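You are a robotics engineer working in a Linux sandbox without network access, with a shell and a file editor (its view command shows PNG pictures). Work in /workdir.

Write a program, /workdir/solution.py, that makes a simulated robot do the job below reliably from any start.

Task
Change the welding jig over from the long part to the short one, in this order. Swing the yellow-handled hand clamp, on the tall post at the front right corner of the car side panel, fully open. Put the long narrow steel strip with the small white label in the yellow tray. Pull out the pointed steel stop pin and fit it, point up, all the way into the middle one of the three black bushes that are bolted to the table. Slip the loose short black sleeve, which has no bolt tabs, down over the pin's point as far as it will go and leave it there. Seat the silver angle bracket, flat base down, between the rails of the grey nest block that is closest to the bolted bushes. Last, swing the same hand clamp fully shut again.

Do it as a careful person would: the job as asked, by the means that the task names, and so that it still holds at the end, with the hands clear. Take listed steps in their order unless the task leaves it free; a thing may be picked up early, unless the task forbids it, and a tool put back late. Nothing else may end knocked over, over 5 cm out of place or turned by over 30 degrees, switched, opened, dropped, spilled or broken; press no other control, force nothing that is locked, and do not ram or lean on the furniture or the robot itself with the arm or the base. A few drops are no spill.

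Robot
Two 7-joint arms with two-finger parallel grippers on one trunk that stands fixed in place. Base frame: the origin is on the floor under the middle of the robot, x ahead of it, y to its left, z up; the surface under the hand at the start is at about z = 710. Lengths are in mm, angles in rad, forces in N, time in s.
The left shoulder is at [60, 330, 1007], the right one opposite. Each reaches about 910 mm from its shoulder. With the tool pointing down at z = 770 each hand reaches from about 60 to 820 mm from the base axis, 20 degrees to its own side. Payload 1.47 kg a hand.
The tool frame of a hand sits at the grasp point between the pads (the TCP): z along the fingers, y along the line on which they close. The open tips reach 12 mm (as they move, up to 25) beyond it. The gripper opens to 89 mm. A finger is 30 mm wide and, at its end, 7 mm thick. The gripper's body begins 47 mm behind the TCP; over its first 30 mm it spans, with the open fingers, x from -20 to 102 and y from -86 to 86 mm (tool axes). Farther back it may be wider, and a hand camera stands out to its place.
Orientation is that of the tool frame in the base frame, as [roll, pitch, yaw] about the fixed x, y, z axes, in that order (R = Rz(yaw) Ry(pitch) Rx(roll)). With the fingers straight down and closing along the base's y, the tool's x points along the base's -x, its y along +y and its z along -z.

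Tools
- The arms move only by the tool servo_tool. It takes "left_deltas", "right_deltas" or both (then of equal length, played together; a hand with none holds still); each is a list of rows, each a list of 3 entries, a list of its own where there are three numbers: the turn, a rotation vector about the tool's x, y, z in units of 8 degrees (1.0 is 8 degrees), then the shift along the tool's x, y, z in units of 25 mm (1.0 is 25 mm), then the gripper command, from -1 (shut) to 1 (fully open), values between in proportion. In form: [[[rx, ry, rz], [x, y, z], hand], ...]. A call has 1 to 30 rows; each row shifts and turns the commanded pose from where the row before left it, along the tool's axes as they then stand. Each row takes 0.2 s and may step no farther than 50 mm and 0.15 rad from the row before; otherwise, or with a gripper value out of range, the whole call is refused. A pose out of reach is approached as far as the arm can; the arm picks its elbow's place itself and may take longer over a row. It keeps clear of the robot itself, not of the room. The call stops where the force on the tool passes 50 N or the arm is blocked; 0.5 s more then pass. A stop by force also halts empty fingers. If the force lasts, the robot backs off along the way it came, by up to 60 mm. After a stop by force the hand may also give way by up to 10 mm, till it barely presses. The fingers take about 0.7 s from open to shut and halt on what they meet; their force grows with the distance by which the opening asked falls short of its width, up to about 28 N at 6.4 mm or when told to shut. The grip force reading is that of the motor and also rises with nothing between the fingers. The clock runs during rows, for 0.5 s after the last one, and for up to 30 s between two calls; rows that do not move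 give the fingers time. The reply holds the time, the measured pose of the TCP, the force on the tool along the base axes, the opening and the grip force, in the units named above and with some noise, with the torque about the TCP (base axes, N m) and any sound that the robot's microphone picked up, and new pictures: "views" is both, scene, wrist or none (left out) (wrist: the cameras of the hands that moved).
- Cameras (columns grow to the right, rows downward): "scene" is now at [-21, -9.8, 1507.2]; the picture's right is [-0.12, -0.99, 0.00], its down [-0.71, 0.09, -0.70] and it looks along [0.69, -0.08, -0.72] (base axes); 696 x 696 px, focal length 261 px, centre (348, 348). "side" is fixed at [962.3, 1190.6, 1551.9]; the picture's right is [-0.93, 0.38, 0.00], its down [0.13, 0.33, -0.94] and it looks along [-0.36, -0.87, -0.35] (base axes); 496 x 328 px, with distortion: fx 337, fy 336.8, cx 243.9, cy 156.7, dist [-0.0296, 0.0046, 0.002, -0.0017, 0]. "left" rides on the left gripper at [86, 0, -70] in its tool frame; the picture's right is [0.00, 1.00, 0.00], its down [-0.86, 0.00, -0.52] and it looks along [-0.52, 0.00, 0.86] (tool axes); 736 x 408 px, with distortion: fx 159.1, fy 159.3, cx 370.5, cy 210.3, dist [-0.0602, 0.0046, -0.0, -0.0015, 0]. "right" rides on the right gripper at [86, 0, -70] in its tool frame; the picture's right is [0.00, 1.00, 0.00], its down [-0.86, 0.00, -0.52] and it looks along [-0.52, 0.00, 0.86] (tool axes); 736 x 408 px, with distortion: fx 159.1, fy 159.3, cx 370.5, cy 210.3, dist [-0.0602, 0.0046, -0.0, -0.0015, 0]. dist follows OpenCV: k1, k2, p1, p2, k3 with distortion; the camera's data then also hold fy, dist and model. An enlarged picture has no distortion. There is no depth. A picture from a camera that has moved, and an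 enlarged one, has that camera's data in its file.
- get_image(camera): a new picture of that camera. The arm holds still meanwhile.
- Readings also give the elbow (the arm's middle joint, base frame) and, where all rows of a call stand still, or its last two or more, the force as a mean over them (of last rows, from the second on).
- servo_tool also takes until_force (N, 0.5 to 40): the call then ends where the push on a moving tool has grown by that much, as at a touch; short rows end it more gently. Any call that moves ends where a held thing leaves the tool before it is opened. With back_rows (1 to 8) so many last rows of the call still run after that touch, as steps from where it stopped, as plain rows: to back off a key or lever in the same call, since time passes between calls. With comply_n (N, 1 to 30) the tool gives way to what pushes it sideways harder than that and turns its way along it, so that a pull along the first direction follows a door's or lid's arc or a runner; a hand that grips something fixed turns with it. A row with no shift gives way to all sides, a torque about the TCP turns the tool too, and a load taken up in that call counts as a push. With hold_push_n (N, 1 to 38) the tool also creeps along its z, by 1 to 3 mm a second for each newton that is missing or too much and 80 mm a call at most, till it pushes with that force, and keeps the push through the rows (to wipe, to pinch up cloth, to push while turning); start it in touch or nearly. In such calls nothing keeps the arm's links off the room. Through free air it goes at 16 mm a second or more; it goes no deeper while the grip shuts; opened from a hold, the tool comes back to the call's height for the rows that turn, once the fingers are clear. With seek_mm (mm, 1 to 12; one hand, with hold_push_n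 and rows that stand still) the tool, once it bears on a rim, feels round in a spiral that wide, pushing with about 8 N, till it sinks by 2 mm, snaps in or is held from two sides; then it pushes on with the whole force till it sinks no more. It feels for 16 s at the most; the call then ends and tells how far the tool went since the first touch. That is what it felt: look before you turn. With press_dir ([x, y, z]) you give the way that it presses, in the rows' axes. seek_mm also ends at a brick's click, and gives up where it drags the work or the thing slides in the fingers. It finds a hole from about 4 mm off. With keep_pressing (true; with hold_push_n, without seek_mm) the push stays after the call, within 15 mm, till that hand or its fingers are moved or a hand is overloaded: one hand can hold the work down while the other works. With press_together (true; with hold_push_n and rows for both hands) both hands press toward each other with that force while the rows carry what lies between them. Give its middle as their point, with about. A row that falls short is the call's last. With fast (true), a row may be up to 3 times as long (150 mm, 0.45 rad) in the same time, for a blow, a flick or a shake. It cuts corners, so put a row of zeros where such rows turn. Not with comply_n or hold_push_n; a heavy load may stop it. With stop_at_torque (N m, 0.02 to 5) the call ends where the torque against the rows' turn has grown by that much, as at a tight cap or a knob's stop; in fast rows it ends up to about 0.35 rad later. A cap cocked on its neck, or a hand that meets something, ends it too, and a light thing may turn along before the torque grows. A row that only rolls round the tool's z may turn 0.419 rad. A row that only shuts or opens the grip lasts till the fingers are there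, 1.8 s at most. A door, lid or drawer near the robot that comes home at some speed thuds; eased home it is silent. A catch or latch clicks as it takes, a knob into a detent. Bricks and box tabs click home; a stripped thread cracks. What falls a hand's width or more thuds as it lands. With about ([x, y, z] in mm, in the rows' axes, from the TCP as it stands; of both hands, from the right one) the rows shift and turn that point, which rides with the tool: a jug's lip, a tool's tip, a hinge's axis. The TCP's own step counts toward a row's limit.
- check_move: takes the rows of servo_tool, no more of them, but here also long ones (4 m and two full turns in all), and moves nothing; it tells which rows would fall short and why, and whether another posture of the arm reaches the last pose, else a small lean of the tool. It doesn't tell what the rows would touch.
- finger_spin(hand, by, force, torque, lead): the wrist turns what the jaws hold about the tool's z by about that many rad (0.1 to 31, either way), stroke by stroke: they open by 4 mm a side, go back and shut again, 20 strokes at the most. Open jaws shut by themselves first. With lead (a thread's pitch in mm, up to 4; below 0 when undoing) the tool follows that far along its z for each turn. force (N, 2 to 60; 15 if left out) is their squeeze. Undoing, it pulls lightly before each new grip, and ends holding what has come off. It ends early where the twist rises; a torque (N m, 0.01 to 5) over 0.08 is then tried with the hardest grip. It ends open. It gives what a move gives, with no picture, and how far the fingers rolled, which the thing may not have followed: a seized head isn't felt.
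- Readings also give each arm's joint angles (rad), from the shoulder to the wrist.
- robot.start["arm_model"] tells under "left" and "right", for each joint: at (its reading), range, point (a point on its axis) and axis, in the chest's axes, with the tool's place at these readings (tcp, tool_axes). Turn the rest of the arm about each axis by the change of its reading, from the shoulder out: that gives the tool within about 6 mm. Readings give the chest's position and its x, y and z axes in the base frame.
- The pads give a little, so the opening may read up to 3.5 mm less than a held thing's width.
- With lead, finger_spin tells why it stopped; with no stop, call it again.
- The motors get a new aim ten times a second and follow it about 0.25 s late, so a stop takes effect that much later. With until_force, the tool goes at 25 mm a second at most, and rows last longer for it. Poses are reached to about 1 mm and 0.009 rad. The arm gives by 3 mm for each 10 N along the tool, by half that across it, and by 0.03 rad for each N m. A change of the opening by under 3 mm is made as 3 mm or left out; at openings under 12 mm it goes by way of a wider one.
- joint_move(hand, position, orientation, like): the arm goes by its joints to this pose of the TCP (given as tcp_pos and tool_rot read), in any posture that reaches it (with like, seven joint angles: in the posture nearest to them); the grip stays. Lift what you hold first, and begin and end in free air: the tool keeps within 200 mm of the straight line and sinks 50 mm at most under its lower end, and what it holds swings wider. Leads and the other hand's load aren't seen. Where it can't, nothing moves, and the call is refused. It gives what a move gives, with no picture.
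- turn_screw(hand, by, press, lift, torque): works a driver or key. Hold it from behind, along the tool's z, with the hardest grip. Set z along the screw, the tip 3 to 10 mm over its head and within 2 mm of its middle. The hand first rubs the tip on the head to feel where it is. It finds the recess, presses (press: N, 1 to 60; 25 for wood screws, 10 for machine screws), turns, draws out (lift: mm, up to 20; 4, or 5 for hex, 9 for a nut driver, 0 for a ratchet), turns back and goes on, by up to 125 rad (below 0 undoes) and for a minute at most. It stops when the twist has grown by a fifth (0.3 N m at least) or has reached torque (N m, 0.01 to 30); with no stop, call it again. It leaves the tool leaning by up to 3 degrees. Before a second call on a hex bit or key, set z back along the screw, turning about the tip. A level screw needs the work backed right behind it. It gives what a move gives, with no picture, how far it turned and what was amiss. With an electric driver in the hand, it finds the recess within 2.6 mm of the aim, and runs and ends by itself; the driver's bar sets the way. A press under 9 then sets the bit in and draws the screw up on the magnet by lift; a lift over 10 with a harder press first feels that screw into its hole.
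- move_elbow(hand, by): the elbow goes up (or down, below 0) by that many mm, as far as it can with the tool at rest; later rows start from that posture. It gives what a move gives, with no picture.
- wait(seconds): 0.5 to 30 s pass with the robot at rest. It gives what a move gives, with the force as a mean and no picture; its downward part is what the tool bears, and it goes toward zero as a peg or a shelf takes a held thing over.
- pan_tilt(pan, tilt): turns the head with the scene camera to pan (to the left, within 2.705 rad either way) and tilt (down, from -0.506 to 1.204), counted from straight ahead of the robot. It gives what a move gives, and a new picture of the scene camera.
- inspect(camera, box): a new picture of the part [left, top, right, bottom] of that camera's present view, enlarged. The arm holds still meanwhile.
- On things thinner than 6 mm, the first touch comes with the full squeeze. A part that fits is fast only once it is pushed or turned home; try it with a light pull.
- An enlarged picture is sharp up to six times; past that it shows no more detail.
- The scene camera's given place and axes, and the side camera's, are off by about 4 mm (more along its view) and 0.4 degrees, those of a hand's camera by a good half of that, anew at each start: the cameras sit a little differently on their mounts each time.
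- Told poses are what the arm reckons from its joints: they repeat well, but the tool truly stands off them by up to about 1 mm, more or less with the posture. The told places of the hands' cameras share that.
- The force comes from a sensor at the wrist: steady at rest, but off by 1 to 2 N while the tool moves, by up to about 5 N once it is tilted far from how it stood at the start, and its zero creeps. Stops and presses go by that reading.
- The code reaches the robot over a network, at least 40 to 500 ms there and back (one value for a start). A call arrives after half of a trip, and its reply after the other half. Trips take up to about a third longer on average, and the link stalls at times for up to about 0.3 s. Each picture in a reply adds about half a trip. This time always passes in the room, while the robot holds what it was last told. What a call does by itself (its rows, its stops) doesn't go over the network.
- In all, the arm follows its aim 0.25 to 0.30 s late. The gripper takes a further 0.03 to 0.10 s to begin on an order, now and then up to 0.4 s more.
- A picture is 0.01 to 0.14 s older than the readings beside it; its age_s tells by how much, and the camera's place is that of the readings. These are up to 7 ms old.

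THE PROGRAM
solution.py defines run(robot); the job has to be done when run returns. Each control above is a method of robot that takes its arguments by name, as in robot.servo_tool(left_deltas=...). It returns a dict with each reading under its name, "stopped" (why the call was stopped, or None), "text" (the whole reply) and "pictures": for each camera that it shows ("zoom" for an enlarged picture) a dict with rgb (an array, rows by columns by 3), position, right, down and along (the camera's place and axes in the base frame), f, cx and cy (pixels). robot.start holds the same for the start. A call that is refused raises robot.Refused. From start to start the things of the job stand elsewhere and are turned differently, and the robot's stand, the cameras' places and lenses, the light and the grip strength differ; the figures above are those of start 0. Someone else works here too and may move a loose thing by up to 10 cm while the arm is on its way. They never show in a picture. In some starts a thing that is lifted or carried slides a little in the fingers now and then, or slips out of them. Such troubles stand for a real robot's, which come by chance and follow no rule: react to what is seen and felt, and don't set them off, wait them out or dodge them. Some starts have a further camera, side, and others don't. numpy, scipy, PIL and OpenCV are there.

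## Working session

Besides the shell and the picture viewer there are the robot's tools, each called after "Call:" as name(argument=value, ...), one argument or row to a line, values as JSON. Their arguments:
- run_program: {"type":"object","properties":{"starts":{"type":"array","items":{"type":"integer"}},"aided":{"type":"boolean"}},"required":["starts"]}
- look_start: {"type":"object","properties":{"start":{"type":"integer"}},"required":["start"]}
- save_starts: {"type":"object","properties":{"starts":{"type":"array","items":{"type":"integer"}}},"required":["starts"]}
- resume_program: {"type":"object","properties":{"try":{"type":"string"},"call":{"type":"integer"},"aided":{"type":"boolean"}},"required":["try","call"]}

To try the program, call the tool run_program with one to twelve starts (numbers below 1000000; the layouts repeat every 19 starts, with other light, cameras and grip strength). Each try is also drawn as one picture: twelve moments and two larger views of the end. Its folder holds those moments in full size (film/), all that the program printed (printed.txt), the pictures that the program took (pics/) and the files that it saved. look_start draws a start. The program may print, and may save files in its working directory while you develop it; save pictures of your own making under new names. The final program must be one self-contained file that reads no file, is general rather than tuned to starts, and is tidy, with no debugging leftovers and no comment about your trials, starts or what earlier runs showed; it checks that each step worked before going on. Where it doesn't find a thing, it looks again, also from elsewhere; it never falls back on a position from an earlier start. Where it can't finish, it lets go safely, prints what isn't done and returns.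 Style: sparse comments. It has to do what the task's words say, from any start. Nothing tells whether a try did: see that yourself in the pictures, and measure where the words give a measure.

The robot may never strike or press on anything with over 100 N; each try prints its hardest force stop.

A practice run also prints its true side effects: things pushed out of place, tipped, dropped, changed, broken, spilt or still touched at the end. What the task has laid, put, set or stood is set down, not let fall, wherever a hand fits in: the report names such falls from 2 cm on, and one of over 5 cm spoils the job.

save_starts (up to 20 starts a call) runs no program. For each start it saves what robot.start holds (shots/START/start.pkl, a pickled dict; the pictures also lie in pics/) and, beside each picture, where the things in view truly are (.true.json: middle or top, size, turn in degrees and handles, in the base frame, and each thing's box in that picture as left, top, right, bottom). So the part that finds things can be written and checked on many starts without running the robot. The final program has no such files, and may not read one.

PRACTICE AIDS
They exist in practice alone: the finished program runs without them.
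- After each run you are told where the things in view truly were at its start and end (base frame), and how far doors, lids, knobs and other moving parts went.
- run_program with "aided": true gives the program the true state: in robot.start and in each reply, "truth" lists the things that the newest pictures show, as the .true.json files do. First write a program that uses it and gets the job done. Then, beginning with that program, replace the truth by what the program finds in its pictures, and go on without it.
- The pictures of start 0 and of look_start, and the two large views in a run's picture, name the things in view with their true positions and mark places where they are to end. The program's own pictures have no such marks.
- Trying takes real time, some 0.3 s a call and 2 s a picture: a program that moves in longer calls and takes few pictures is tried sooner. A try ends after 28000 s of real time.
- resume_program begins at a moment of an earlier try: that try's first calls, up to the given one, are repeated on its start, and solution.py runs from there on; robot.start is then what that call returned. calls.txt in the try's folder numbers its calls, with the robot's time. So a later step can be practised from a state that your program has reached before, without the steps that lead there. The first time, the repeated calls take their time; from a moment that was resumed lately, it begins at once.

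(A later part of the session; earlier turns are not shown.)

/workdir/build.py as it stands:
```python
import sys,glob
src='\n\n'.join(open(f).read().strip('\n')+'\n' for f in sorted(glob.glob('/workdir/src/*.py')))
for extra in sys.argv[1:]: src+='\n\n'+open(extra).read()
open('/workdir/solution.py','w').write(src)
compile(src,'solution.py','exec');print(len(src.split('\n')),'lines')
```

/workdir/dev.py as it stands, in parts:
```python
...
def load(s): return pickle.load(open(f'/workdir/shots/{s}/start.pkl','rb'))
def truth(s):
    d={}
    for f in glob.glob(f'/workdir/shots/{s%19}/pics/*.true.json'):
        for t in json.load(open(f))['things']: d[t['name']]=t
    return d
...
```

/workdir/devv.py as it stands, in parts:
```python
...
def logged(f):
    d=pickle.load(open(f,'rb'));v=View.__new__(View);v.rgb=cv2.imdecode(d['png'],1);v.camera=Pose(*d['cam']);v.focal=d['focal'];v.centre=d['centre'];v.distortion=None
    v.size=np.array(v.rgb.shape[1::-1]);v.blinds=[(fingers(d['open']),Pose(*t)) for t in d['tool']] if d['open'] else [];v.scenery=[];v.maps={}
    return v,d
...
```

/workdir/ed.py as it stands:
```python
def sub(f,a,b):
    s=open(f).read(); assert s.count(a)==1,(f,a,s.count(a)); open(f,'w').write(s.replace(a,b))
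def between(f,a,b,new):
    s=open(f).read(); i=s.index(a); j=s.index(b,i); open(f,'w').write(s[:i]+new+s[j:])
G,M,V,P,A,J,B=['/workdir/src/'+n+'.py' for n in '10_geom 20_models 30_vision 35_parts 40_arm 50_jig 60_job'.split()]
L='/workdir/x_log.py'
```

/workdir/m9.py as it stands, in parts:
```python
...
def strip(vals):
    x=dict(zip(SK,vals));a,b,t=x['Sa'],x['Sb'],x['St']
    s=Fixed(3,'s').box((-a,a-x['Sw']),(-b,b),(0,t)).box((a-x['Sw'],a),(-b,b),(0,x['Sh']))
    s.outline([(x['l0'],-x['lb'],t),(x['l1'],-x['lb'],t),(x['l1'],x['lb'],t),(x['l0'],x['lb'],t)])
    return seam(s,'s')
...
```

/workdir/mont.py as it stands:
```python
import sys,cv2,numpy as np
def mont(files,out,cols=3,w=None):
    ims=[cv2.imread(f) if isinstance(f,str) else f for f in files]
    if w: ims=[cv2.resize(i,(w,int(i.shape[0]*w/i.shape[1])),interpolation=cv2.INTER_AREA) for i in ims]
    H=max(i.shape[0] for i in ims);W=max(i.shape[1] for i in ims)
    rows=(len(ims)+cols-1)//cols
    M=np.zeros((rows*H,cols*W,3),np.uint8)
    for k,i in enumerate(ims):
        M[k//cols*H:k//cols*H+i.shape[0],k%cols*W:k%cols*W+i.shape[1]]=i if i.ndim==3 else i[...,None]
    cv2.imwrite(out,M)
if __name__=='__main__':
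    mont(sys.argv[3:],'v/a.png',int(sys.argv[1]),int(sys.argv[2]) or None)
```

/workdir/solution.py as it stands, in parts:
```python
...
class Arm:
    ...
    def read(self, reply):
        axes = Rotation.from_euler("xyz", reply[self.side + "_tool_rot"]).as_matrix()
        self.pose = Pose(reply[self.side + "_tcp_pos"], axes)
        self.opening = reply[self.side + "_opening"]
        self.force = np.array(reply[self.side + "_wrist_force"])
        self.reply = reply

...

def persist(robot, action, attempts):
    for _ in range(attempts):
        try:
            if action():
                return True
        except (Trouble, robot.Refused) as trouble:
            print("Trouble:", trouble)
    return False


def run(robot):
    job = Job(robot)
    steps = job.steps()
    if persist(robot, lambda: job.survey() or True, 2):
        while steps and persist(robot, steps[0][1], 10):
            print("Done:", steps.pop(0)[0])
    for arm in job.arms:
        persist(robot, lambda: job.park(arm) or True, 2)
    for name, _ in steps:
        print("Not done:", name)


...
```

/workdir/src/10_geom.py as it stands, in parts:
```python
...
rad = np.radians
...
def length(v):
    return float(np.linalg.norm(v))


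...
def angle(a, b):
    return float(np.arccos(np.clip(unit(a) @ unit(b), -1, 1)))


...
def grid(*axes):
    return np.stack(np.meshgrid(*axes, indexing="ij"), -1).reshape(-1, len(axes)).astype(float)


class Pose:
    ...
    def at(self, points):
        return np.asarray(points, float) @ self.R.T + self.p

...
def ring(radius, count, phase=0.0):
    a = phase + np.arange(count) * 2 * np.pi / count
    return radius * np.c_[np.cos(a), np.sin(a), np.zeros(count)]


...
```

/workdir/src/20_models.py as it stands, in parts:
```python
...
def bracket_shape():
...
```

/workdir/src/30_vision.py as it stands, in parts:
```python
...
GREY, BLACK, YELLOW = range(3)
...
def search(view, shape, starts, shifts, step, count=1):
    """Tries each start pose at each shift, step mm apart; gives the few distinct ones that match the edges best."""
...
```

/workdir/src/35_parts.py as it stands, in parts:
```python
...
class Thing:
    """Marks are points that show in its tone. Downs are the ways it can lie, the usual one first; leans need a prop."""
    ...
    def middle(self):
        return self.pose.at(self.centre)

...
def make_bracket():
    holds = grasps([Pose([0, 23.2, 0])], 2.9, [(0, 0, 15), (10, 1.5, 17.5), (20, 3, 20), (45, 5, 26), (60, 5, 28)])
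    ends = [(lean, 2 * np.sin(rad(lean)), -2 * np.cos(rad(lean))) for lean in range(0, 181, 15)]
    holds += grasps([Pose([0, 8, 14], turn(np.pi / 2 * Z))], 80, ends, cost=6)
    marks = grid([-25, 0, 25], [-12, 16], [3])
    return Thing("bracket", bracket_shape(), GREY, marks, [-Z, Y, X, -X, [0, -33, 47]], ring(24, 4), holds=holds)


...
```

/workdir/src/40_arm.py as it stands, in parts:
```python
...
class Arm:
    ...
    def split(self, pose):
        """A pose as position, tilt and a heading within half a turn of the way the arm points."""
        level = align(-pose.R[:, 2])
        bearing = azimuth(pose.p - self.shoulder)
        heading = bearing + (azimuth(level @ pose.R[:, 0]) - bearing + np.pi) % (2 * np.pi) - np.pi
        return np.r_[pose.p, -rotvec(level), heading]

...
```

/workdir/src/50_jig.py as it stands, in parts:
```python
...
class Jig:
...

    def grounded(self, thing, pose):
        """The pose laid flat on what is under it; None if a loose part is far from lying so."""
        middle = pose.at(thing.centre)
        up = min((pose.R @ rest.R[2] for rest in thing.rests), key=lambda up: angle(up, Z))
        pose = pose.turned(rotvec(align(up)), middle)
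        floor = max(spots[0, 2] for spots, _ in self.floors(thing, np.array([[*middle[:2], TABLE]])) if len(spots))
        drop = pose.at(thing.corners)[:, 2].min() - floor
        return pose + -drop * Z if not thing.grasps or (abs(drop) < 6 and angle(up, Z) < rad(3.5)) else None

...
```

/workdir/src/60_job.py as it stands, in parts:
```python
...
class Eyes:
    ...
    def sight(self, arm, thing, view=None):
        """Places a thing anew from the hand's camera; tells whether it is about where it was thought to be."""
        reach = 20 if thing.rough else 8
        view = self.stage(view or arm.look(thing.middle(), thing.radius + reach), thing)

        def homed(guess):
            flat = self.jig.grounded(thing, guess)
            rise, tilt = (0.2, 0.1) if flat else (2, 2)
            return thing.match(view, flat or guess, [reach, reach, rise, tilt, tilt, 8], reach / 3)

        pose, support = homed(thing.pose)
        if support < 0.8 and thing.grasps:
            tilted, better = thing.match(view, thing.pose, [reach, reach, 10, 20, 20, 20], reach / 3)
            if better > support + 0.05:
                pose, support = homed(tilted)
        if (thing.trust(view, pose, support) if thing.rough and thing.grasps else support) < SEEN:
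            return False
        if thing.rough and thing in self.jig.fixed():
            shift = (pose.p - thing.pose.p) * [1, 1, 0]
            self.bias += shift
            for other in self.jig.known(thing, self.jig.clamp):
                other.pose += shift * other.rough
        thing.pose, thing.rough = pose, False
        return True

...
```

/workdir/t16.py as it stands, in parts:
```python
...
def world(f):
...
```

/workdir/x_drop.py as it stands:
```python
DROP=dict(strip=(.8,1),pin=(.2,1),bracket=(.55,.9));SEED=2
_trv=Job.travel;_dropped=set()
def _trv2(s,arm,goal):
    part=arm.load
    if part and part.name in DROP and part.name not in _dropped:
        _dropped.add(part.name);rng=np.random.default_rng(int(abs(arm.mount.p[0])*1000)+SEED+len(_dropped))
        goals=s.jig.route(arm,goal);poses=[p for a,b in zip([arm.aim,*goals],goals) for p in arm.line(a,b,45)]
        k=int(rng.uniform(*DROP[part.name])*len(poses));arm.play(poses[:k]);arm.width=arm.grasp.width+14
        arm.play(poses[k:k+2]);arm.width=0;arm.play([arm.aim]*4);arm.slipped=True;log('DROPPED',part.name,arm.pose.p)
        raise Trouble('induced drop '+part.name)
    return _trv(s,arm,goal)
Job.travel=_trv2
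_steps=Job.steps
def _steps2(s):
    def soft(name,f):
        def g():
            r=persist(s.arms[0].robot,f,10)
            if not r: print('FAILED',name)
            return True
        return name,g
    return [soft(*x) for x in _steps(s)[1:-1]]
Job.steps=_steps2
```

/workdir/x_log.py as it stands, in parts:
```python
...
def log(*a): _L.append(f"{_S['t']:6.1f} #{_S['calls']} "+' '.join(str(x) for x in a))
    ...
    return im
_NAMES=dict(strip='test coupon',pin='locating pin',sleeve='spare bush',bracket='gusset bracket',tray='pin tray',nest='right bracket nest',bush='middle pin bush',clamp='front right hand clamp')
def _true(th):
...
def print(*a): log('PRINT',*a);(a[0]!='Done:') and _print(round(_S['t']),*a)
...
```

```bash
cd /workdir; f(){ awk "/$2/,/$3/" runs/$1/log.txt | grep -E "PRINT|STOP|spot |plan .*\(|> |way out|feel (3|20)|sight $4|grip (left|right) 0|reaches" | cut -c1-175; echo; }; f 027_start4 "DROPPED pin" "Done: fit" pin; f 027_start10 "DROPPED strip" "Done: fit" "(pin|strip)"; f 027_start9 "DROPPED strip" "Done: put" strip
```

```text
 169.5 #70 grip right 22 -> 21.9 p [580.2  47.6 826.1] f [-0.1  0.   0.3] q [-2.  -0.9  2.4  1.4  0.6  1.1 -0.2]
 170.8 #71 PRINT Trouble: induced drop pin
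 178.3 #78 spot pin 1 True [402.2 -41.  727.4] tilt 98.1 yaw -131.9 err [ 1.2 -0.8 -0.2] tilt 98 yaw -70.0 016_spot_pin
 178.3 #78 plan pin (14.0, 'left', 'w', 18, 'lean', 8, 'head', 54, '->', 9, -45)
 178.3 #78 plan pin (16.3, 'left', 'w', 18, 'lean', 8, 'head', 54, '->', 9, -90)
 178.3 #79 reaches True
 193.8 #82 sight pin True [0.72, 0.8, 0.72] d [-0.3  1.8  0.4] [401.9 -39.2 727.8] tilt 98.0 yaw -125.6 err [0.8 1.2 0.3] tilt 98 yaw -70.0 018_pin
 199.9 #86 grip left 0 -> 18.1 p [434.7   6.1 737.3] f [0.3 1.1 0.5] q [ 0.1  0.6  0.6  2.1 -0.3  0.5  1.8]
 202.0 #87 feel 20 False left [-0.3  0.  -0.6] f [ 0.2  0.6 -0.9] tq [-0.8  0.1 -0.1]
 212.4 #94 grip left 40 -> 39.7 p [543.1 -98.4 742.6] f [0.3 0.7 0.4] q [ 0.2  1.   0.7  1.5 -0.8  0.8  0.4]
 215.0 #97 sight pin True [0.53, 0.74, 0.74] d [-0.4 -0.2  5.3] [506.9 -62.9 723.6] tilt 95.8 yaw 139.9 err [-0.3  0.7 -2.4] tilt 98 yaw -155.0 019_pin
 215.0 #97 way out pin [536.7 -89.3 719.6] shift [-28.3  28.3   0. ] head 27
 235.7 #102 feel 3 True left [  0.4  -1.4 -26.2] f [-0.4 -0.4  1.4] tq [ 0.2 -0.4  0.1]
 240.8 #105 PRINT Trouble: there was no room to take the pin
 248.0 #112 spot pin 1 True [485.  -41.9 727.5] tilt 97.8 yaw 144.1 err [ 0.6 -0.4  0.1] tilt 98 yaw -155.0 020_spot_pin
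 248.0 #112 plan pin (14.0, 'right', 'w', 18, 'lean', 8, 'head', -42, '->', 9, 45)
 248.0 #112 plan pin (16.8, 'right', 'w', 18, 'lean', 8, 'head', -42, '->', 9, 45)
 248.0 #113 reaches True
 262.3 #115 sight pin True [0.71, 0.85, 0.72] d [-0.6  0.9  0.2] [484.4 -41.1 727.8] tilt 98.0 yaw 138.6 err [0.1 0.7 0.2] tilt 98 yaw -155.0 021_pin
 268.4 #119 grip right 0 -> 17.6 p [527.9 -79.  737.4] f [0.1 0.4 1.1] q [-0.3  0.8  0.8  1.9 -0.7  0.8  1.6]
 270.5 #120 feel 20 False left [-2.   0.7 -0.4] f [-0.1  0.  -0.8] tq [-0.3 -0.3  0. ]
 281.9 #128 grip right 40 -> 39.7 p [542.8 -81.5 743.6] f [-0.3  0.   0.5] q [-0.5  0.9  1.   2.  -1.1  0.8  0.4]
 284.6 #131 sight pin True [0.62, 0.78, 0.78] d [-1.1  3.6  4.2] [ 505.9 -114.2  723.5] tilt 94.4 yaw -137.2 err [ 0.  -0.  -1.5] tilt 98 yaw -62.0 022_pin
 284.6 #131 way out pin [535.  -87.  720.5] shift [-28.3  28.3   0. ] head 27
 296.0 #133 feel 3 True left [ -0.3  -0.2 -26.6] f [-0.1  0.   1.2] tq [-0.1 -0.4  0. ]
 300.0 #135 PRINT Trouble: there was no room to take the pin
 308.7 #142 spot pin 1 True [ 495.2 -102.   727.5] tilt 97.6 yaw -144.0 err [-0.2 -1.1  0.2] tilt 98 yaw -54.0 023_spot_pin
 308.7 #142 plan pin (12.0, 'left', 'w', 18, 'lean', 28, 'head', 37, '->', 70, -61)
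 308.7 #142 plan pin (14.0, 'right', 'w', 18, 'lean', 8, 'head', 37, '->', 9, 45)
 308.7 #142 plan pin (16.5, 'left', 'w', 18, 'lean', 8, 'head', 37, '->', 9, -90)
 308.7 #143 reaches True
 329.7 #146 sight pin True [0.78, 0.82] d [1.3 1.2 0.1] [ 496.5 -100.8  727.6] tilt 98.0 yaw -142.9 err [1.  0.2 0. ] tilt 98 yaw -54.0 024_pin
 336.0 #150 grip left 0 -> 17.6 p [548.9 -60.7 739.4] f [0.3 1.1 0.5] q [ 0.1  1.1  0.6  1.3 -0.1  1.1  1.2]
 338.0 #151 feel 20 False left [ 0.4 -0.1 -0.9] f [ 0.1  0.9 -0.7] tq [-0.8 -0.5  0.5]
 354.4 #160 grip left 40 -> 40.0 p [572.2  69.4 775.2] f [ 0.5  0.5 -0.5] q [-1.   1.7  1.1  2.1 -1.4  0.1 -0.6]
 357.1 #163 sight pin True [0.91] d [ 0.2 -0.6 -1.5] [580.3  49.9 710. ] tilt 0.0 yaw -68.3 err [ 0.3 -0.1 -0. ] tilt 0 yaw -154.0 027_pin
 357.1 #163 PRINT Done: fit the pin into the middle bush

  94.1 #40 grip left 22 -> 22.1 p [ 294.8 -243.8  792.4] f [ 0.4 -0.4  0.4] q [ 0.7  0.8  0.7  1.5 -0.6  1.  -0.1]
  95.4 #41 PRINT Trouble: induced drop strip
 106.5 #50 spot strip 1 True [ 349.3 -135.4  709.3] tilt 0.8 yaw -164.6 err [ 0.4  2.4 -0.8] tilt 0 yaw -164.0 005_spot_strip
 106.5 #50 plan strip (4.2, 'left', 'w', 2.8, 'lean', 1, 'head', -75, '->', 1, -92)
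 130.1 #54 sight strip True [0.55, 0.77, 0.78] d [-0.4 -2.2  2.6] [ 348.9 -137.7  711.9] tilt 9.4 yaw -164.9 err [ 0.5 -1.6  1.7] tilt 0 yaw -164.0 007_strip
 130.1 #54 plan strip (6.7, 'left', 'w', 2.8, 'lean', 21, 'head', -75, '->', 30, -62)
 130.1 #55 reaches True
 133.1 #57 sight strip True [0.93] d [ 0.7 -0.1 -2.7] [ 349.6 -137.8  709.2] tilt 7.7 yaw -164.6 err [ 0.6 -1.4 -0.9] tilt 0 yaw -164.0 008_strip
 139.1 #61 grip left 0 -> 0.0 p [ 300.8 -147.2  743.7] f [ 0.1 -0.1  0.4] q [ 0.7  0.5  0.2  2.2 -0.9 -0.   0.5]
 140.2 #62 grip left 22 -> 22.1 p [ 300.8 -147.2  743.6] f [0.  0.1 0.4] q [ 0.7  0.5  0.2  2.2 -0.9 -0.   0.5]
 141.6 #63 PRINT Trouble: the fingers missed the strip
 152.1 #71 spot strip 1 True [ 419.  -126.7  709.2] tilt 1.1 yaw -164.6 err [ 0.1  2.1 -0.8] tilt 0 yaw -164.0 009_spot_strip
 152.1 #71 plan strip (3.1, 'left', 'w', 2.8, 'lean', 1, 'head', -75, '->', 0, -92)
 174.4 #73 sight strip True [0.67, 0.8, 0.8] d [ 0.1 -2.   2.4] [ 419.1 -128.7  711.7] tilt 9.7 yaw -165.0 err [ 0.6 -1.6  1.4] tilt 0 yaw -164.0 010_strip
 174.4 #73 plan strip (1.8, 'left', 'w', 2.8, 'lean', 0, 'head', -75, '->', 10, -92)
 176.1 #75 sight strip True [0.8, 0.79] d [ 0.2 -0.4  0.8] [ 419.3 -129.1  712.5] tilt 8.6 yaw -164.6 err [ 0.9 -1.8  2.3] tilt 0 yaw -164.0 011_strip
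 183.6 #80 grip left 0 -> 2.7 p [ 373.3 -143.2  746.4] f [-0.1  0.3  0.6] q [ 0.4  0.8  0.6  1.8 -0.6  0.7  0.1]
 183.6 #81 sight strip True [0.73, 0.72] d [ 0.4 -0.6 -0.3] [ 419.7 -129.6  712.2] tilt 4.5 yaw -165.0 err [ 0.  -1.5  2.2] tilt 0 yaw -164.0 012_strip
 186.2 #82 feel 20 False left [-0.1 -0.8 -0. ] f [ 0.  -0.1 -0.5] tq [ 0.2  0.5 -0.1]
 197.3 #90 grip left 25 -> 24.8 p [ 293.7 -245.5  751.3] f [0.  0.2 0.4] q [ 0.6  0.9  0.7  1.6 -0.7  0.8 -0. ]
 200.2 #93 sight strip True [0.8] d [ 0.3  1.8 -3.7] [ 342.4 -247.6  713.3] tilt 0.0 yaw 177.8 err [ 0.4  0.4 -0.7] tilt 0 yaw 178.0 016_strip
 200.2 #93 PRINT Done: put the strip in the tray
 200.2 #93 plan pin (0.7, 'right', 'w', 18, 'lean', 1, 'head', -1, '->', 0, 45)
 215.6 #100 sight pin True [0.78, 0.68] d [-1.5  0.9  1.3] [ 530.4 -280.7  710. ] tilt 0.0 yaw -0.6 err [ 0.4 -0.6  0. ] tilt 0 yaw -90.0 018_pin
 215.6 #100 plan pin (0.6, 'right', 'w', 18, 'lean', 0, 'head', -1, '->', 0, 45)
 217.5 #102 sight pin True [0.83] d [-0.1  0.   0. ] [ 530.3 -280.6  710. ] tilt 0.0 yaw -0.6 err [ 0.3 -0.6  0. ] tilt 0 yaw -90.0 019_pin
 223.7 #106 grip right 0 -> 17.6 p [ 529.9 -279.8  775.2] f [ 0.4 -0.1  0. ] q [-0.7  0.5  0.8  2.2 -0.6  0.7  0.5]
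 225.9 #107 feel 20 False left [-0.2 -0.8 -1. ] f [ 0.1 -0.3 -0.8] tq [ 0.4 -0.1  0.2]
 231.3 #111 grip right 22 -> 22.1 p [ 494.5 -161.3  827.9] f [0.1 0.  0.1] q [-0.6  0.4  1.   2.2 -0.5  0.8  0.5]
 232.6 #112 PRINT Trouble: induced drop pin
 238.8 #118 spot pin 1 True [ 525.6 -224.6  727.3] tilt 98.3 yaw -60.0 err [ 2.5 -1.9 -2.5] tilt 104 yaw 38.0 020_spot_pin
 238.8 #118 plan pin (14.1, 'right', 'w', 18, 'lean', 8, 'head', 119, '->', 9, 45)
 238.8 #118 plan pin (15.1, 'right', 'w', 18, 'lean', 8, 'head', 119, '->', 9, 45)
 238.8 #119 reaches True
 258.2 #123 sight pin True [0.74, 0.85, 0.76] d [-3.1 -0.1  0.5] [ 522.6 -224.7  727.8] tilt 98.0 yaw -63.1 err [ 0.7 -1.4 -1.8] tilt 104 yaw 38.0 021_pin
 264.7 #127 grip right 0 -> 17.6 p [ 497.3 -175.3  737.4] f [ 0.  -0.3 -0.2] q [-0.3  0.5  0.7  2.2 -0.8  0.6 -1. ]
 266.9 #128 feel 20 False left [-0.5  0.6 -0.2] f [ 0.5  0.  -1.1] tq [0.  0.9 0. ]
 277.0 #135 grip right 40 -> 39.7 p [471.2 -49.3 741.2] f [ 0.4  0.  -0.1] q [ 0.   0.5  0.5  2.3 -0.6  0.3  0.3]
 279.9 #138 sight pin True [0.57, 0.79, 0.8] d [-0.2  0.3  2.4] [438.1 -82.8 721. ] tilt 92.3 yaw -138.9 err [ 0.5 -0.8 -2.6] tilt 98 yaw -41.0 022_pin
 279.9 #138 way out pin [467.5 -55.8 719.4] shift [-28.3  28.3   0. ] head 34
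 289.1 #140 feel 3 True left [  0.5   0.5 -26. ] f [ 0.4 -0.3  0.5] tq [-0.1  0.5  0.2]
 293.3 #142 PRINT Trouble: there was no room to take the pin
 301.5 #149 spot pin 1 True [430.1 -71.6 727.6] tilt 97.7 yaw -144.0 err [ 1.9 -3.7  0.2] tilt 98 yaw 106.0 023_spot_pin
 301.5 #149 plan pin (10.4, 'left', 'w', 18, 'lean', 28, 'head', 39, '->', 70, -60)
 301.5 #150 reaches True
 315.6 #152 sight pin True [0.7, 0.78, 0.72] d [-1.3  3.7  0.2] [428.8 -67.9 727.8] tilt 98.0 yaw -141.4 err [ 0.9 -0.3  0.2] tilt 98 yaw 106.0 024_pin
 322.3 #156 grip left 0 -> 17.6 p [480.1 -26.2 739.7] f [0.3 0.5 2.4] q [-0.   0.9  0.7  1.7 -0.1  0.9  1.2]
 324.5 #157 feel 20 False left [ 0.2 -0.3  0.2] f [ 0.2 -0.1 -0.9] tq [0.4 0.1 0.1]
 340.5 #165 grip left 40 -> 39.9 p [520.9 118.9 774.5] f [0.2 1.  0.1] q [-1.   1.3  0.8  2.4 -1.1 -0.5 -0.7]
 343.3 #168 sight pin True [0.93] d [-1.   0.1 -0.5] [529.9  99.8 709.9] tilt 0.1 yaw -61.5 err [-0.1 -0.2 -0.1] tilt 0 yaw 101.0 027_pin
 343.3 #168 PRINT Done: fit the pin into the middle bush

  70.1 #25 grip left 22 -> 21.9 p [ 358.1 -129.6  795.5] f [-0.1 -0.3  0.1] q [ 0.5  0.6  0.6  1.9 -0.4  0.8  0.7]
  71.4 #26 PRINT Trouble: induced drop strip
  79.2 #33 spot strip 1 True [382.5 -87.1 721.1] tilt 0.3 yaw -122.6 err [0.5 1.9 7. ] tilt 0 yaw -123.0 005_spot_strip
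  79.2 #33 plan strip (1.2, 'left', 'w', 2.8, 'lean', 0, 'head', -33, '->', 0, -33)
 107.8 #37 sight strip True [0.8] d [ 1.5 -2.6 -3.4] [384.  -89.8 717.7] tilt 1.4 yaw -122.0 err [ 2.  -0.5  3.7] tilt 0 yaw -123.0 007_strip
 107.8 #37 plan strip (1.2, 'left', 'w', 2.8, 'lean', 1, 'head', -32, '->', 0, -33)
 109.7 #39 sight strip True [0.76, 0.84, 0.76] d [-1.3  1.2 -3.7] [382.7 -88.6 714. ] tilt 0.1 yaw -122.7 err [ 0.7  0.4 -0.1] tilt 0 yaw -123.0 008_strip
 109.7 #39 plan strip (2.1, 'left', 'w', 2.8, 'lean', 0, 'head', -33, '->', 0, -33)
 111.4 #41 sight strip True [0.77, 0.84, 0.77] d [-0.4 -0.2 -0. ] [382.3 -88.8 713.9] tilt 0.1 yaw -122.7 err [ 0.3  0.1 -0.1] tilt 0 yaw -123.0 009_strip
 117.9 #45 grip left 0 -> 2.7 p [ 356.5 -129.3  745.2] f [-0.2 -0.4  0.4] q [ 0.4  0.7  0.7  1.9 -0.6  0.8  0.8]
 117.9 #46 sight strip True [0.82] d [ 0.8  2.7 -0.4] [383.1 -86.2 713.6] tilt 0.1 yaw -122.9 err [ 1.2  1.8 -0.5] tilt 0 yaw -123.0 010_strip
 120.1 #47    STOP servo_tool stopped in row 5 (left hand): the held thing left the tool; the commanded pose is now the measured one
 120.1 #47 feel 20 True left [ 0.9 -0.2  4.8] f [-0.1 -0.5  0.1] tq [0.9 0.  0. ]
 121.2 #48 grip left 22 -> 21.9 p [ 355.2 -129.4  776.1] f [ 0.1 -0.3  0.6] q [ 0.4  0.7  0.7  1.9 -0.6  0.8  0.8]
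 122.5 #49 PRINT Trouble: the strip did not come along
 130.1 #56 spot strip 1 True [381.1 -86.5 722.7] tilt 1.3 yaw -122.4 err [-0.8  1.7  8.7] tilt 0 yaw -122.0 011_spot_strip
 130.1 #56 plan strip (1.2, 'left', 'w', 2.8, 'lean', 1, 'head', -32, '->', 0, -33)
 153.3 #58 sight strip True [0.8] d [ 2.1 -2.7 -5.2] [383.2 -89.2 717.5] tilt 1.3 yaw -121.3 err [ 1.3 -0.9  3.5] tilt 0 yaw -122.0 012_strip
 153.3 #58 plan strip (1.2, 'left', 'w', 2.8, 'lean', 1, 'head', -31, '->', 0, -33)
 154.8 #60 sight strip True [0.77, 0.84, 0.77] d [-1.2  1.3 -3.8] [382.  -87.9 713.8] tilt 0.1 yaw -121.8 err [ 0.   0.1 -0.3] tilt 0 yaw -122.0 013_strip
 154.8 #60 plan strip (2.2, 'left', 'w', 2.8, 'lean', 0, 'head', -32, '->', 0, -33)
 156.5 #62 sight strip True [0.8, 0.91, 0.8] d [ 0.1 -0.2  0. ] [382.2 -88.1 713.8] tilt 0.1 yaw -121.9 err [ 0.2 -0.1 -0.3] tilt 0 yaw -122.0 014_strip
 162.8 #66 grip left 0 -> 2.7 p [ 355.4 -129.2  744.8] f [ 0.4 -0.3  0.5] q [ 0.4  0.7  0.6  1.9 -0.6  0.7  0.8]
 162.8 #67 sight strip True [0.86] d [-0.2  1.9 -0.2] [382.  -86.2 713.6] tilt 0.1 yaw -121.9 err [ 0.   1.8 -0.4] tilt 0 yaw -122.0 015_strip
 165.4 #68 feel 20 False left [ 0.8  0.2 -0.5] f [ 0.3  0.1 -0.5] tq [-0.4  0.6  0.1]
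 175.4 #76 grip left 25 -> 24.8 p [ 351.7 -129.9  748.6] f [ 0.2 -0.3  0.6] q [ 0.4  0.7  0.7  1.9 -0.6  0.7  0.8]
 178.2 #79 sight strip True [0.77, 0.85, 0.77] d [-0.4  0.8 -2.2] [379.3 -89.7 713.9] tilt 0.1 yaw -123.0 err [ 0.3  0.3 -0.1] tilt 0 yaw -123.0 019_strip
 178.2 #79 PRINT Done: put the strip in the tray
```

```bash
cd /workdir && python3 - <<'EOF'
from ed import *
sub(J,'def grounded(self, thing, pose):','def grounded(self, thing, pose, slack):')
sub(J,'angle(up, Z) < rad(3.5))','angle(up, Z) < rad(slack))')
sub(B,'''        def homed(guess):
            flat = self.jig.grounded(thing, guess)
''','''        def homed(guess, slack):
            flat = self.jig.grounded(thing, guess, slack)
''')
sub(B,'homed(thing.pose)','homed(thing.pose, 3.5)')
sub(B,'''                pose, support = homed(tilted)
''','''                pose, support = homed(tilted, 12)
            if better > support + 0.05:
                pose, support = tilted, better
''')
EOF
cat > t17.py <<'EOF'
from t16 import *
import re
for run in sys.argv[1:]:
  for r in sorted(glob.glob('runs/'+run)):
    for l in open(r+'/log.txt'):
        m=re.search(r'sight (strip|pin|sleeve|bracket) True \[([^\]]*,[^\]]*,[^\]]*)\].*err \[(.*?)\] tilt (\d+).* (\d+_\w+)$',l.strip())
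        if not m: continue
        f=f'{r}/{m[5]}.pkl';jig,pl=world(f);v,d=logged(f);th=getattr(jig,m[1]);old=th.pose;true=old.at(th.centre)-np.array(m[3].split(),float)
        th.pose=Pose(*d['guess']);ok=Eyes(None,jig).sight(None,th,v)
        tl=lambda p:round(np.degrees(angle(p.R[:,2],Z)),1)
        if length(th.middle()-old.at(th.centre))>.7 or abs(tl(old)-tl(th.pose))>1: print(f[5:-4],ok,'old',m[3],tl(old),'new',th.middle()-true,tl(th.pose),'true tilt',m[4])
EOF
python3 t17.py '027*' '025*' '026*'
```

```text
027_start1/028_bracket True old  1.5  4.9 -1.1 90.1 new [ 1.4  4.9 -1.4] 88.4 true tilt 90
027_start10/007_strip True old  0.5 -1.6  1.7 9.4 new [ 0.5 -1.1  0.9] 9.3 true tilt 0
027_start10/010_strip True old  0.6 -1.6  1.4 9.7 new [ 0.5 -2.3  3.2] 8.4 true tilt 0
027_start10/021_pin True old  0.7 -1.4 -1.8 98.0 new [ 1.4 -2.9 -3.5] 101.1 true tilt 104
027_start10/024_pin True old  0.9 -0.3  0.2 98.0 new [-2.7 -3.  -2.3] 95.9 true tilt 98
027_start10/035_bracket True old -0.4 -0.1  4.1 3.7 new [-0.3 -3.1  3.7] 9.8 true tilt 9
027_start14/018_pin True old  0.7 -1.1  0.3 98.0 new [ 2.  -3.5 -0.7] 96.1 true tilt 98
027_start14/036_bracket True old -0.6  0.   0.  89.7 new [-0.5 -0.2  0.9] 88.0 true tilt 90
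027_start15/017_pin True old -0.2 -0.9  0.2 98.0 new [-0.1 -3.1 -3.7] 97.5 true tilt 98
027_start15/032_bracket True old -0.1  1.  -0.1 89.8 new [-0.   0.8  0.8] 88.1 true tilt 90
027_start4/002_strip True old  0.2 -0.2  0.8 9.6 new [ 0.8 -0.3 -4. ] 9.9 true tilt 10
027_start4/018_pin True old 0.8 1.2 0.3 98.0 new [1.1 1.6 0.5] 94.6 true tilt 98
027_start4/019_pin True old -0.3  0.7 -2.4 95.8 new [0.4 0.  0.1] 98.0 true tilt 98
027_start4/021_pin True old 0.1 0.7 0.2 98.0 new [-3.2  3.4 -4. ] 96.8 true tilt 98
027_start9/008_strip True old  0.7  0.4 -0.1 0.1 new [ 1.5 -0.5  2.6] 0.9 true tilt 0
027_start9/009_strip True old  0.3  0.1 -0.1 0.1 new [ 0.9 -0.3  1.3] 0.2 true tilt 0
027_start9/013_strip True old  0.   0.1 -0.3 0.1 new [ 1.1 -0.5  2.4] 0.4 true tilt 0
027_start9/014_strip True old  0.2 -0.1 -0.3 0.1 new [ 0.8 -0.5  1.2] 0.4 true tilt 0
027_start9/019_strip True old  0.3  0.3 -0.1 0.1 new [ 0.9 -0.1  1.4] 0.1 true tilt 0
027_start9/037_bracket True old  -2.1   0.7 -10.2 134.1 new [ -2.7   0.1 -19. ] 146.0 true tilt 43
027_start9/043_bracket True old  0.7 -0.3 -0.3 90.1 new [0.4 0.4 0.8] 88.5 true tilt 90
025_start16/021_bracket True old -0.1 -0.1  0.2 0.1 new [1.4 0.3 4. ] 1.5 true tilt 0
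025_start18/011_strip True old  1.3  0.9 -0.2 0.1 new [1.1 0.2 1. ] 0.6 true tilt 0
025_start18/015_pin True old 0.5 0.5 0.2 98.0 new [ 0.8 -1.8 -3.7] 97.3 true tilt 98
025_start5/011_strip True old  0.5  0.4 -0.4 0.0 new [-0.3 -0.9  2.4] 0.1 true tilt 0
025_start8/011_strip True old  1.9  0.3 -0.3 0.1 new [1.3 0.6 0.1] 1.6 true tilt 0
026_start9/008_strip True old  0.2  0.  -0.2 0.1 new [ 0.9 -0.5  1.4] 0.3 true tilt 0
```

```bash
cd /workdir && python3 - <<'EOF'
from ed import *
sub(B,'''            if better > support + 0.05:
                pose, support = tilted, better
''','''            if better > support + 0.18:
                pose, support = tilted, better
''')
EOF
python3 t17.py '027*' '025*' '026*' '024*' | head -50; python3 mont.py 3 600 runs/027_start10/007_strip.jpg runs/027_start10/010_strip.jpg runs/027_start9/037_bracket.jpg
```

```text
027_start10/007_strip True old  0.5 -1.6  1.7 9.4 new [ 0.5 -1.1  0.9] 9.3 true tilt 0
027_start10/010_strip True old  0.6 -1.6  1.4 9.7 new [ 0.4 -0.6  0. ] 0.0 true tilt 0
027_start10/022_pin True old  0.5 -0.8 -2.6 92.3 new [ 0.7 -0.4  0.2] 98.0 true tilt 98
027_start10/035_bracket True old -0.4 -0.1  4.1 3.7 new [-0.3 -3.1  3.7] 9.8 true tilt 9
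027_start15/032_bracket True old -0.1  1.  -0.1 89.8 new [-0.   0.8  0.8] 88.1 true tilt 90
027_start4/002_strip True old  0.2 -0.2  0.8 9.6 new [-1.  -1.2 -8.1] 0.0 true tilt 10
027_start4/019_pin True old -0.3  0.7 -2.4 95.8 new [0.4 0.  0.1] 98.0 true tilt 98
027_start4/022_pin True old  0.  -0.  -1.5 94.4 new [0.4 0.3 0.2] 98.0 true tilt 98
027_start9/037_bracket True old  -2.1   0.7 -10.2 134.1 new [ -2.7   0.1 -19. ] 146.0 true tilt 43
024_start10/006_bracket True old  3.3 -0.3  1.7 4.8 new [0.9 0.3 0.5] 0.1 true tilt 0
024_start10/047_sleeve False old -0.4 -0.6 -2.8 5.8 new [ 24.7  -0.5 -30.1] 0.8 true tilt 0
024_start4/002_strip True old  1.1 -0.1 -0.9 10.8 new [-1.  -1.  -8.1] 0.0 true tilt 10
024_start4/009_strip True old -1.4  0.6 -0.4 13.2 new [-0.7  0.4  7.4] 14.6 true tilt 14
024_start4/011_strip True old -1.7  0.9 -0.5 13.3 new [-1.8  2.3  1. ] 14.1 true tilt 14
024_start4/013_strip True old -1.7  0.8 -0.4 13.3 new [-1.7  2.3  1.3] 14.1 true tilt 14
024_start4/017_strip True old -1.   1.   0.4 13.0 new [-0.1  0.9  6.9] 16.2 true tilt 14
```

View /workdir/v/a.png

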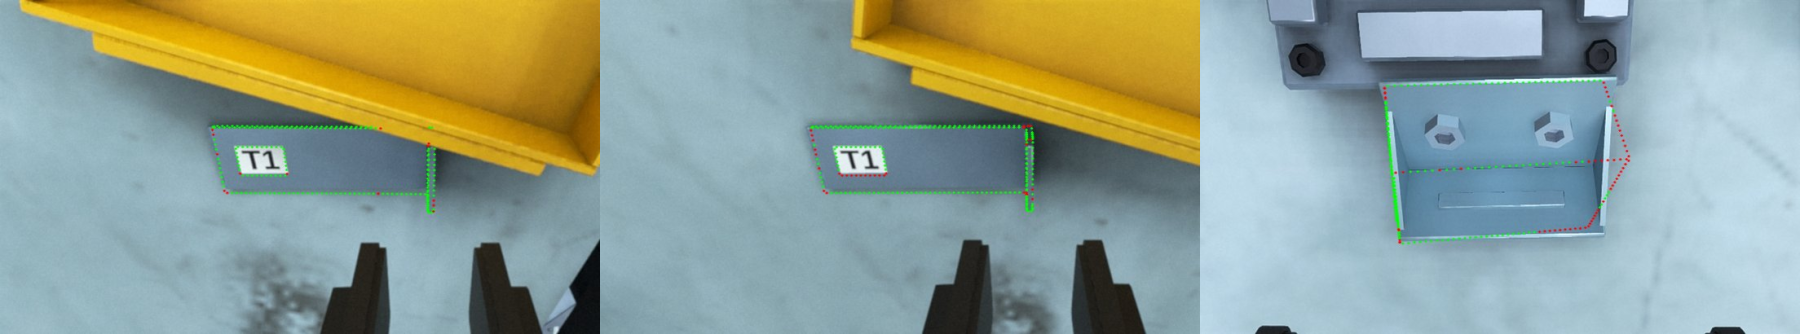

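```bash
cd /workdir && python3 - <<'EOF'
from ed import *
sub(J,'def grounded(self, thing, pose, slack):','def grounded(self, thing, pose):')
sub(J,'''        return pose + -drop * Z if not thing.grasps or (abs(drop) < 6 and angle(up, Z) < rad(slack)) else None
''','''        flat = abs(drop) < 6 and angle(up, Z) < rad(7 if thing.lathed else 3.5)
        return pose + -drop * Z if flat or not thing.grasps else None
''')
sub(B,'''        def homed(guess, slack):
            flat = self.jig.grounded(thing, guess, slack)
''','''        def homed(guess):
            flat = self.jig.grounded(thing, guess)
''')
sub(B,'homed(thing.pose, 3.5)','homed(thing.pose)')
sub(B,'''homed(tilted, 12)
            if better > support + 0.18:
                pose, support = tilted, better
''','''homed(tilted)
''')
EOF
python3 t17.py '027*' | head; awk '/DROPPED bracket/,0' runs/027_start9/log.txt | grep -E "PRINT|STOP|spot |plan .*\(|way out|sight bracket|grip (left|right) 0" | cut -c1-175 | head -24
```

```text
027_start10/010_strip True old  0.6 -1.6  1.4 9.7 new [ 0.5 -2.4  3. ] 9.1 true tilt 0
027_start10/022_pin True old  0.5 -0.8 -2.6 92.3 new [ 0.7 -0.4  0.2] 98.0 true tilt 98
027_start10/035_bracket True old -0.4 -0.1  4.1 3.7 new [-0.3 -3.1  3.7] 9.8 true tilt 9
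027_start4/002_strip True old  0.2 -0.2  0.8 9.6 new [ 1.  -0.3 -1.1] 10.9 true tilt 10
027_start4/019_pin True old -0.3  0.7 -2.4 95.8 new [0.4 0.  0.1] 98.0 true tilt 98
027_start4/022_pin True old  0.  -0.  -1.5 94.4 new [0.4 0.3 0.2] 98.0 true tilt 98
027_start9/037_bracket True old  -2.1   0.7 -10.2 134.1 new [ -2.7   0.1 -19. ] 146.0 true tilt 43
 302.1 #156 PRINT Trouble: induced drop bracket
 309.4 #162 spot bracket 1 False None  035_spot_bracket
 352.1 #165 spot bracket 1 True [453.  323.8 725.6] tilt 147.7 yaw 90.5 err [-11.3  -1.  -29.6] tilt 43 yaw 90.0 036_spot_bracket
 384.9 #167 sight bracket True [0.34, 0.72, 0.72] d [ 6.3 -0.9 16.6] [459.2 322.9 742.2] tilt 134.1 yaw 90.3 err [ -2.1   0.7 -10.2] tilt 43 yaw 90.0 037_bracket
 384.9 #167 way out bracket [471.9 325.7 729.8] shift [-40.   0.   0.] head -1
 401.5 #171 PRINT Trouble: there was no room to take the bracket
 407.0 #177 spot bracket 1 True [468.4 324.2 734.4] tilt 88.8 yaw 89.1 err [-0.6 -0.5 -0.3] tilt 90 yaw 89.0 038_spot_bracket
 407.0 #177 plan bracket (28.6, 'left', 'w', 80, 'lean', 1, 'head', -1, '->', 0, -90)
 450.6 #181 sight bracket True [0.82] d [0.4 0.8 0.1] [468.8 325.1 734.5] tilt 90.2 yaw 89.1 err [-0.2  0.4 -0.6] tilt 90 yaw 89.0 039_bracket
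 457.4 #185 grip left 0 -> 80.1 p [455.3 326.  739.6] f [0.  0.  0.9] q [-0.5  0.3  0.4  2.5 -0.3  0.4  0.2]
 457.4 #186 sight bracket True [0.89] d [-0.5  0.8  0.5] [468.3 325.9 735. ] tilt 90.1 yaw 89.3 err [-0.7  0.1 -0.2] tilt 90 yaw 89.0 040_bracket
 463.6 #188    STOP servo_tool stopped in row 14 (left hand): the held thing left the tool; the commanded pose is now the measured one
 466.1 #190 PRINT Trouble: the left hand did not get there (stopped in row 14 (left hand): the held thing left the tool; the commanded pose is now the measured one)
 474.3 #196 spot bracket 1 True [388.7 151.4 734.1] tilt 89.8 yaw 20.8 err [ 1.3 -0.8 -0.9] tilt 90 yaw 21.0 041_spot_bracket
 474.3 #196 plan bracket (20.9, 'left', 'w', 80, 'lean', 60, 'head', -69, '->', 30, -135)
 474.3 #196 plan bracket (23.0, 'left', 'w', 80, 'lean', 60, 'head', -69, '->', 30, -135)
 521.5 #201 sight bracket True [0.68, 0.77, 0.7] d [-0.8  1.2  1. ] [387.9 152.6 735.1] tilt 89.8 yaw 21.1 err [0.4 0.4 0.1] tilt 90 yaw 21.0 042_bracket
 529.0 #205 grip left 0 -> 80.1 p [380.  175.6 733.8] f [ 0.7 -0.3  1.2] q [ 0.2  0.4 -0.2  2.7  1.9  1.1 -3.1]
 529.0 #206 sight bracket True [0.71, 0.79, 0.71] d [ 1.3 -0.8 -0.3] [389.2 151.9 734.9] tilt 90.1 yaw 21.1 err [ 0.7 -0.3 -0.3] tilt 90 yaw 21.0 043_bracket
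 548.3 #217 sight bracket True [0.89] d [-1.4 -0.6 -0.1] [359.7 118.8 710.3] tilt 0.1 yaw -44.8 err [-0.3 -1.1  0.3] tilt 0 yaw -45.0 044_bracket
 548.3 #217 plan bracket (1.8, 'left', 'w', 2.9, 'lean', 0, 'head', -45, '->', 0, 90)
 553.0 #219 sight bracket True [0.82] d [ 0.5  0.7 -0. ] [360.2 119.5 710.2] tilt 0.1 yaw -44.6 err [ 0.2 -0.4  0.2] tilt 0 yaw -45.0 045_bracket
 559.3 #223 grip left 0 -> 2.7 p [375.9 136.  749.8] f [ 0.3 -0.5  0.7] q [ 2.   0.9 -1.4  2.5  1.3  0.9 -1.1]
 559.3 #224 sight bracket True [0.74, 0.79, 0.76] d [-0.5 -0.6 -0.1] [359.6 118.9 710.1] tilt 0.0 yaw -44.9 err [ 0.7 -0.   0.1] tilt 0 yaw -45.0 046_bracket
```

```bash
cd /workdir && python3 - <<'EOF'
from ed import *
sub(P,'''    marks = grid([-25, 0, 25], [-12, 16], [3])
    return Thing("bracket", bracket_shape(), GREY, marks, [-Z, Y, X, -X, [0, -33, 47]], ring(24, 4), holds=holds)''',
'''    marks, leans = grid([-25, 0, 25], [-12, 16], [3]), [*ring(24, 4), -45 * X]
    return Thing("bracket", bracket_shape(), GREY, marks, [-Z, Y, X, -X, [0, -33, 47]], leans, holds=holds)''')
import json,glob
for s in sorted(glob.glob('shots/*'),key=lambda s:int(s.split('/')[1])):
    T={}
    for f in glob.glob(s+'/pics/*.true.json'):
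        d=json.load(open(f))
        for t in (d if isinstance(d,list) else d.get('things',d.get('truth',[]))): T[t['name']]=t
    g=lambda n,k:T.get(n,{}).get(k)
    print(s,g('middle pin bush','top'),g('middle pin bush','yaw'),g('right bracket nest','top'),g('front right hand clamp','pivot'),g('locating pin','centre'),g('pin tray','centre'),g('gusset bracket','centre'),g('spare bush','centre'))
EOF
```

```text
shots/0 [530.0, 100.0, 710.0] -90.0 [550.0, 340.0, 740.0] [701.0, -75.0, 1175.0] [530.0, -280.0, 750.0] [324.0, -143.0, 727.0] [407.0, 262.0, 728.0] [408.0, 35.0, 725.0]
shots/1 [530.0, 100.0, 710.0] -90.0 [550.0, 340.0, 740.0] [701.0, -75.0, 1175.0] [530.0, -280.0, 750.0] [301.0, -146.0, 727.0] [427.0, 169.0, 728.0] [396.0, 65.0, 725.0]
shots/2 [530.0, 100.0, 710.0] -90.0 [550.0, 340.0, 740.0] [701.0, -75.0, 1175.0] [530.0, -280.0, 750.0] [331.0, -234.0, 727.0] [401.0, 363.0, 728.0] [386.0, 127.0, 725.0]
shots/3 [530.0, 100.0, 710.0] -90.0 [550.0, 340.0, 740.0] [701.0, -75.0, 1175.0] [530.0, -280.0, 750.0] [437.0, -78.0, 727.0] [363.0, 229.0, 728.0] [358.0, 130.0, 725.0]
shots/4 [580.0, 50.0, 710.0] -90.0 [600.0, 290.0, 740.0] [751.0, -125.0, 1175.0] [580.0, -330.0, 750.0] [350.0, -125.0, 727.0] [422.0, 133.0, 728.0] [450.0, 46.0, 725.0]
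shots/5 [530.0, 100.0, 710.0] -90.0 [550.0, 340.0, 740.0] [701.0, -75.0, 1175.0] [530.0, -280.0, 750.0] [312.0, -152.0, 727.0] [342.0, 223.0, 728.0] [351.0, 33.0, 725.0]
shots/6 [580.0, 50.0, 710.0] -90.0 [600.0, 290.0, 740.0] [751.0, -125.0, 1175.0] [580.0, -330.0, 750.0] [310.0, 8.0, 727.0] [471.0, 236.0, 728.0] [446.0, 58.0, 725.0]
shots/7 [580.0, 50.0, 710.0] -90.0 [600.0, 290.0, 740.0] [751.0, -125.0, 1175.0] [580.0, -330.0, 750.0] [316.0, -104.0, 727.0] [394.0, 211.0, 728.0] [378.0, 109.0, 725.0]
shots/8 [530.0, 50.0, 710.0] -90.0 [550.0, 290.0, 740.0] [701.0, -125.0, 1175.0] [530.0, -330.0, 750.0] [297.0, -322.0, 727.0] [404.0, 229.0, 728.0] [408.0, -2.0, 725.0]
shots/9 [530.0, 100.0, 710.0] -90.0 [550.0, 340.0, 740.0] [701.0, -75.0, 1175.0] [530.0, -280.0, 750.0] [379.0, -89.0, 727.0] [351.0, 327.0, 728.0] [368.0, 83.0, 725.0]
shots/10 [530.0, 100.0, 710.0] -90.0 [550.0, 340.0, 740.0] [701.0, -75.0, 1175.0] [530.0, -280.0, 750.0] [342.0, -248.0, 727.0] [386.0, 235.0, 728.0] [373.0, 50.0, 725.0]
shots/11 [530.0, 100.0, 710.0] -90.0 [550.0, 340.0, 740.0] [701.0, -75.0, 1175.0] [530.0, -280.0, 750.0] [306.0, -116.0, 727.0] [362.0, 323.0, 728.0] [368.0, 154.0, 725.0]
shots/12 [630.0, 100.0, 710.0] -90.0 [650.0, 340.0, 740.0] [801.0, -75.0, 1175.0] [630.0, -280.0, 750.0] [428.0, -231.0, 727.0] [499.0, 222.0, 728.0] [485.0, 66.0, 725.0]
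shots/13 [530.0, 100.0, 710.0] -90.0 [550.0, 340.0, 740.0] [701.0, -75.0, 1175.0] [530.0, -280.0, 750.0] [387.0, -288.0, 727.0] [417.0, 123.0, 728.0] [396.0, 39.0, 725.0]
shots/14 [530.0, 100.0, 710.0] -90.0 [550.0, 340.0, 740.0] [701.0, -75.0, 1175.0] [530.0, -280.0, 750.0] [277.0, -233.0, 727.0] [380.0, 215.0, 728.0] [391.0, 40.0, 725.0]
shots/15 [530.0, 100.0, 710.0] -90.0 [550.0, 340.0, 740.0] [701.0, -75.0, 1175.0] [530.0, -280.0, 750.0] [305.0, -123.0, 727.0] [370.0, 289.0, 728.0] [387.0, 127.0, 725.0]
shots/16 [530.0, 100.0, 710.0] -90.0 [550.0, 340.0, 740.0] [701.0, -75.0, 1175.0] [530.0, -280.0, 750.0] [312.0, -274.0, 727.0] [366.0, 199.0, 728.0] [366.0, -17.0, 725.0]
shots/17 [530.0, 50.0, 710.0] -90.0 [550.0, 290.0, 740.0] [701.0, -125.0, 1175.0] [530.0, -330.0, 750.0] [360.0, -308.0, 727.0] [391.0, 179.0, 728.0] [416.0, -91.0, 725.0]
shots/18 [530.0, 150.0, 710.0] -90.0 [550.0, 390.0, 740.0] [701.0, -25.0, 1175.0] [530.0, -230.0, 750.0] [294.0, -202.0, 727.0] [380.0, 429.0, 728.0] [363.0, 173.0, 725.0]
```

```bash
cd /workdir && python3 - <<'EOF'
from ed import *
between(B,'def persist(','def run(','''def persist(action, attempts):
    for _ in range(attempts):
        try:
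            if action():
                return True
        except Exception as trouble:
            print("Trouble:", trouble)
    return False


''')
s=open(B).read().replace('persist(robot, ','persist(');open(B,'w').write(s)
s=open('/workdir/x_drop.py').read().replace('persist(s.arms[0].robot,','persist(');open('/workdir/x_drop.py','w').write(s)
EOF
python3 build.py; awk 'length>120{print FILENAME": "FNR": "length": "$0}' src/*.py; python3 -m pyflakes solution.py 2>&1 | head; python3 - <<'EOF'
import re,ast
s=open('/workdir/solution.py').read()
names=[n.name for n in ast.walk(ast.parse(s)) if isinstance(n,(ast.FunctionDef,ast.ClassDef))]
print([n for n in names if len(re.findall(r'\b'+n+r'\b',s))<2])
attrs=set(re.findall(r'self\.(\w+)',s));print([a for a in attrs if len(re.findall(r'\.'+a+r'\b',s))<2])
EOF
```

```text
1467 lines
src/20_models.py: 95: 121:     return Shape(spacing).lathe([(r, 104 - z) for r, z in cap[::-1]] + [(r, 179.5 + z) for r, z in cap], smooth=range(8))
src/30_vision.py: 80: 125:                 cv2.fillConvexPoly(mask, cv2.convexHull(np.clip(self.project(pose.at(hull)), -9e3, 9e3).astype(np.int32)), 1)
src/35_parts.py: 190: 121:             place.goals += [(g, 3 * (i > 0) + length(spot) / 80) for g in goals if place.holds(strip, tray.pose @ g, 13)]
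src/40_arm.py: 126: 130:                 self.read(self.robot.joint_move(hand=self.side, position=list(goal.p), orientation=list(angles), like=list(like)))
src/50_jig.py: 143: 130:         return max(tools, key=lambda t: min(self.clearance(t.at(hand), part), 8) - arm.strain(t) / 2), max(ring(40, 16), key=gain)
src/60_job.py: 15: 126:         view = View(self.robot.inspect(camera="scene", box=self.head.box(np.array(point, float), radius))["pictures"]["zoom"])
src/60_job.py: 64: 125:                 pose, support = thing.match(self.stage(view), seat, [9, 9, 1, 1, 1, 0], 2 if self.jig.bushes[0].rough else 5)
src/60_job.py: 65: 125:                 if support > SURE and view.shown(thing.shape, pose) > 0.5 and thing.toned(view, pose.at(thing.marks)) >= 0.6:
src/60_job.py: 288: 122:         """Brings a hand over the part and makes sure of it; gives where to take it and how, or None if it is in place."""
src/60_job.py: 362: 126:             elif length(place.frame().p - before) < 25 and self.jig.tightness(part, place.frame() @ goal, arm.grasp) < np.inf:
src/60_job.py: 435: 124:             ("put the strip in the tray", lambda: self.transfer(jig.strip, lambda: in_tray(jig.strip, jig.tray), jig.tray)),
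python3.13: No module named pyflakes
['run', '__matmul__', '__add__', 'ray']
['pick', 'recover', 'carry', 'force', 'drag', 'free_spots', 'handle_grasp', 'approach', 'reply', 'lower', 'pull_handle']
```

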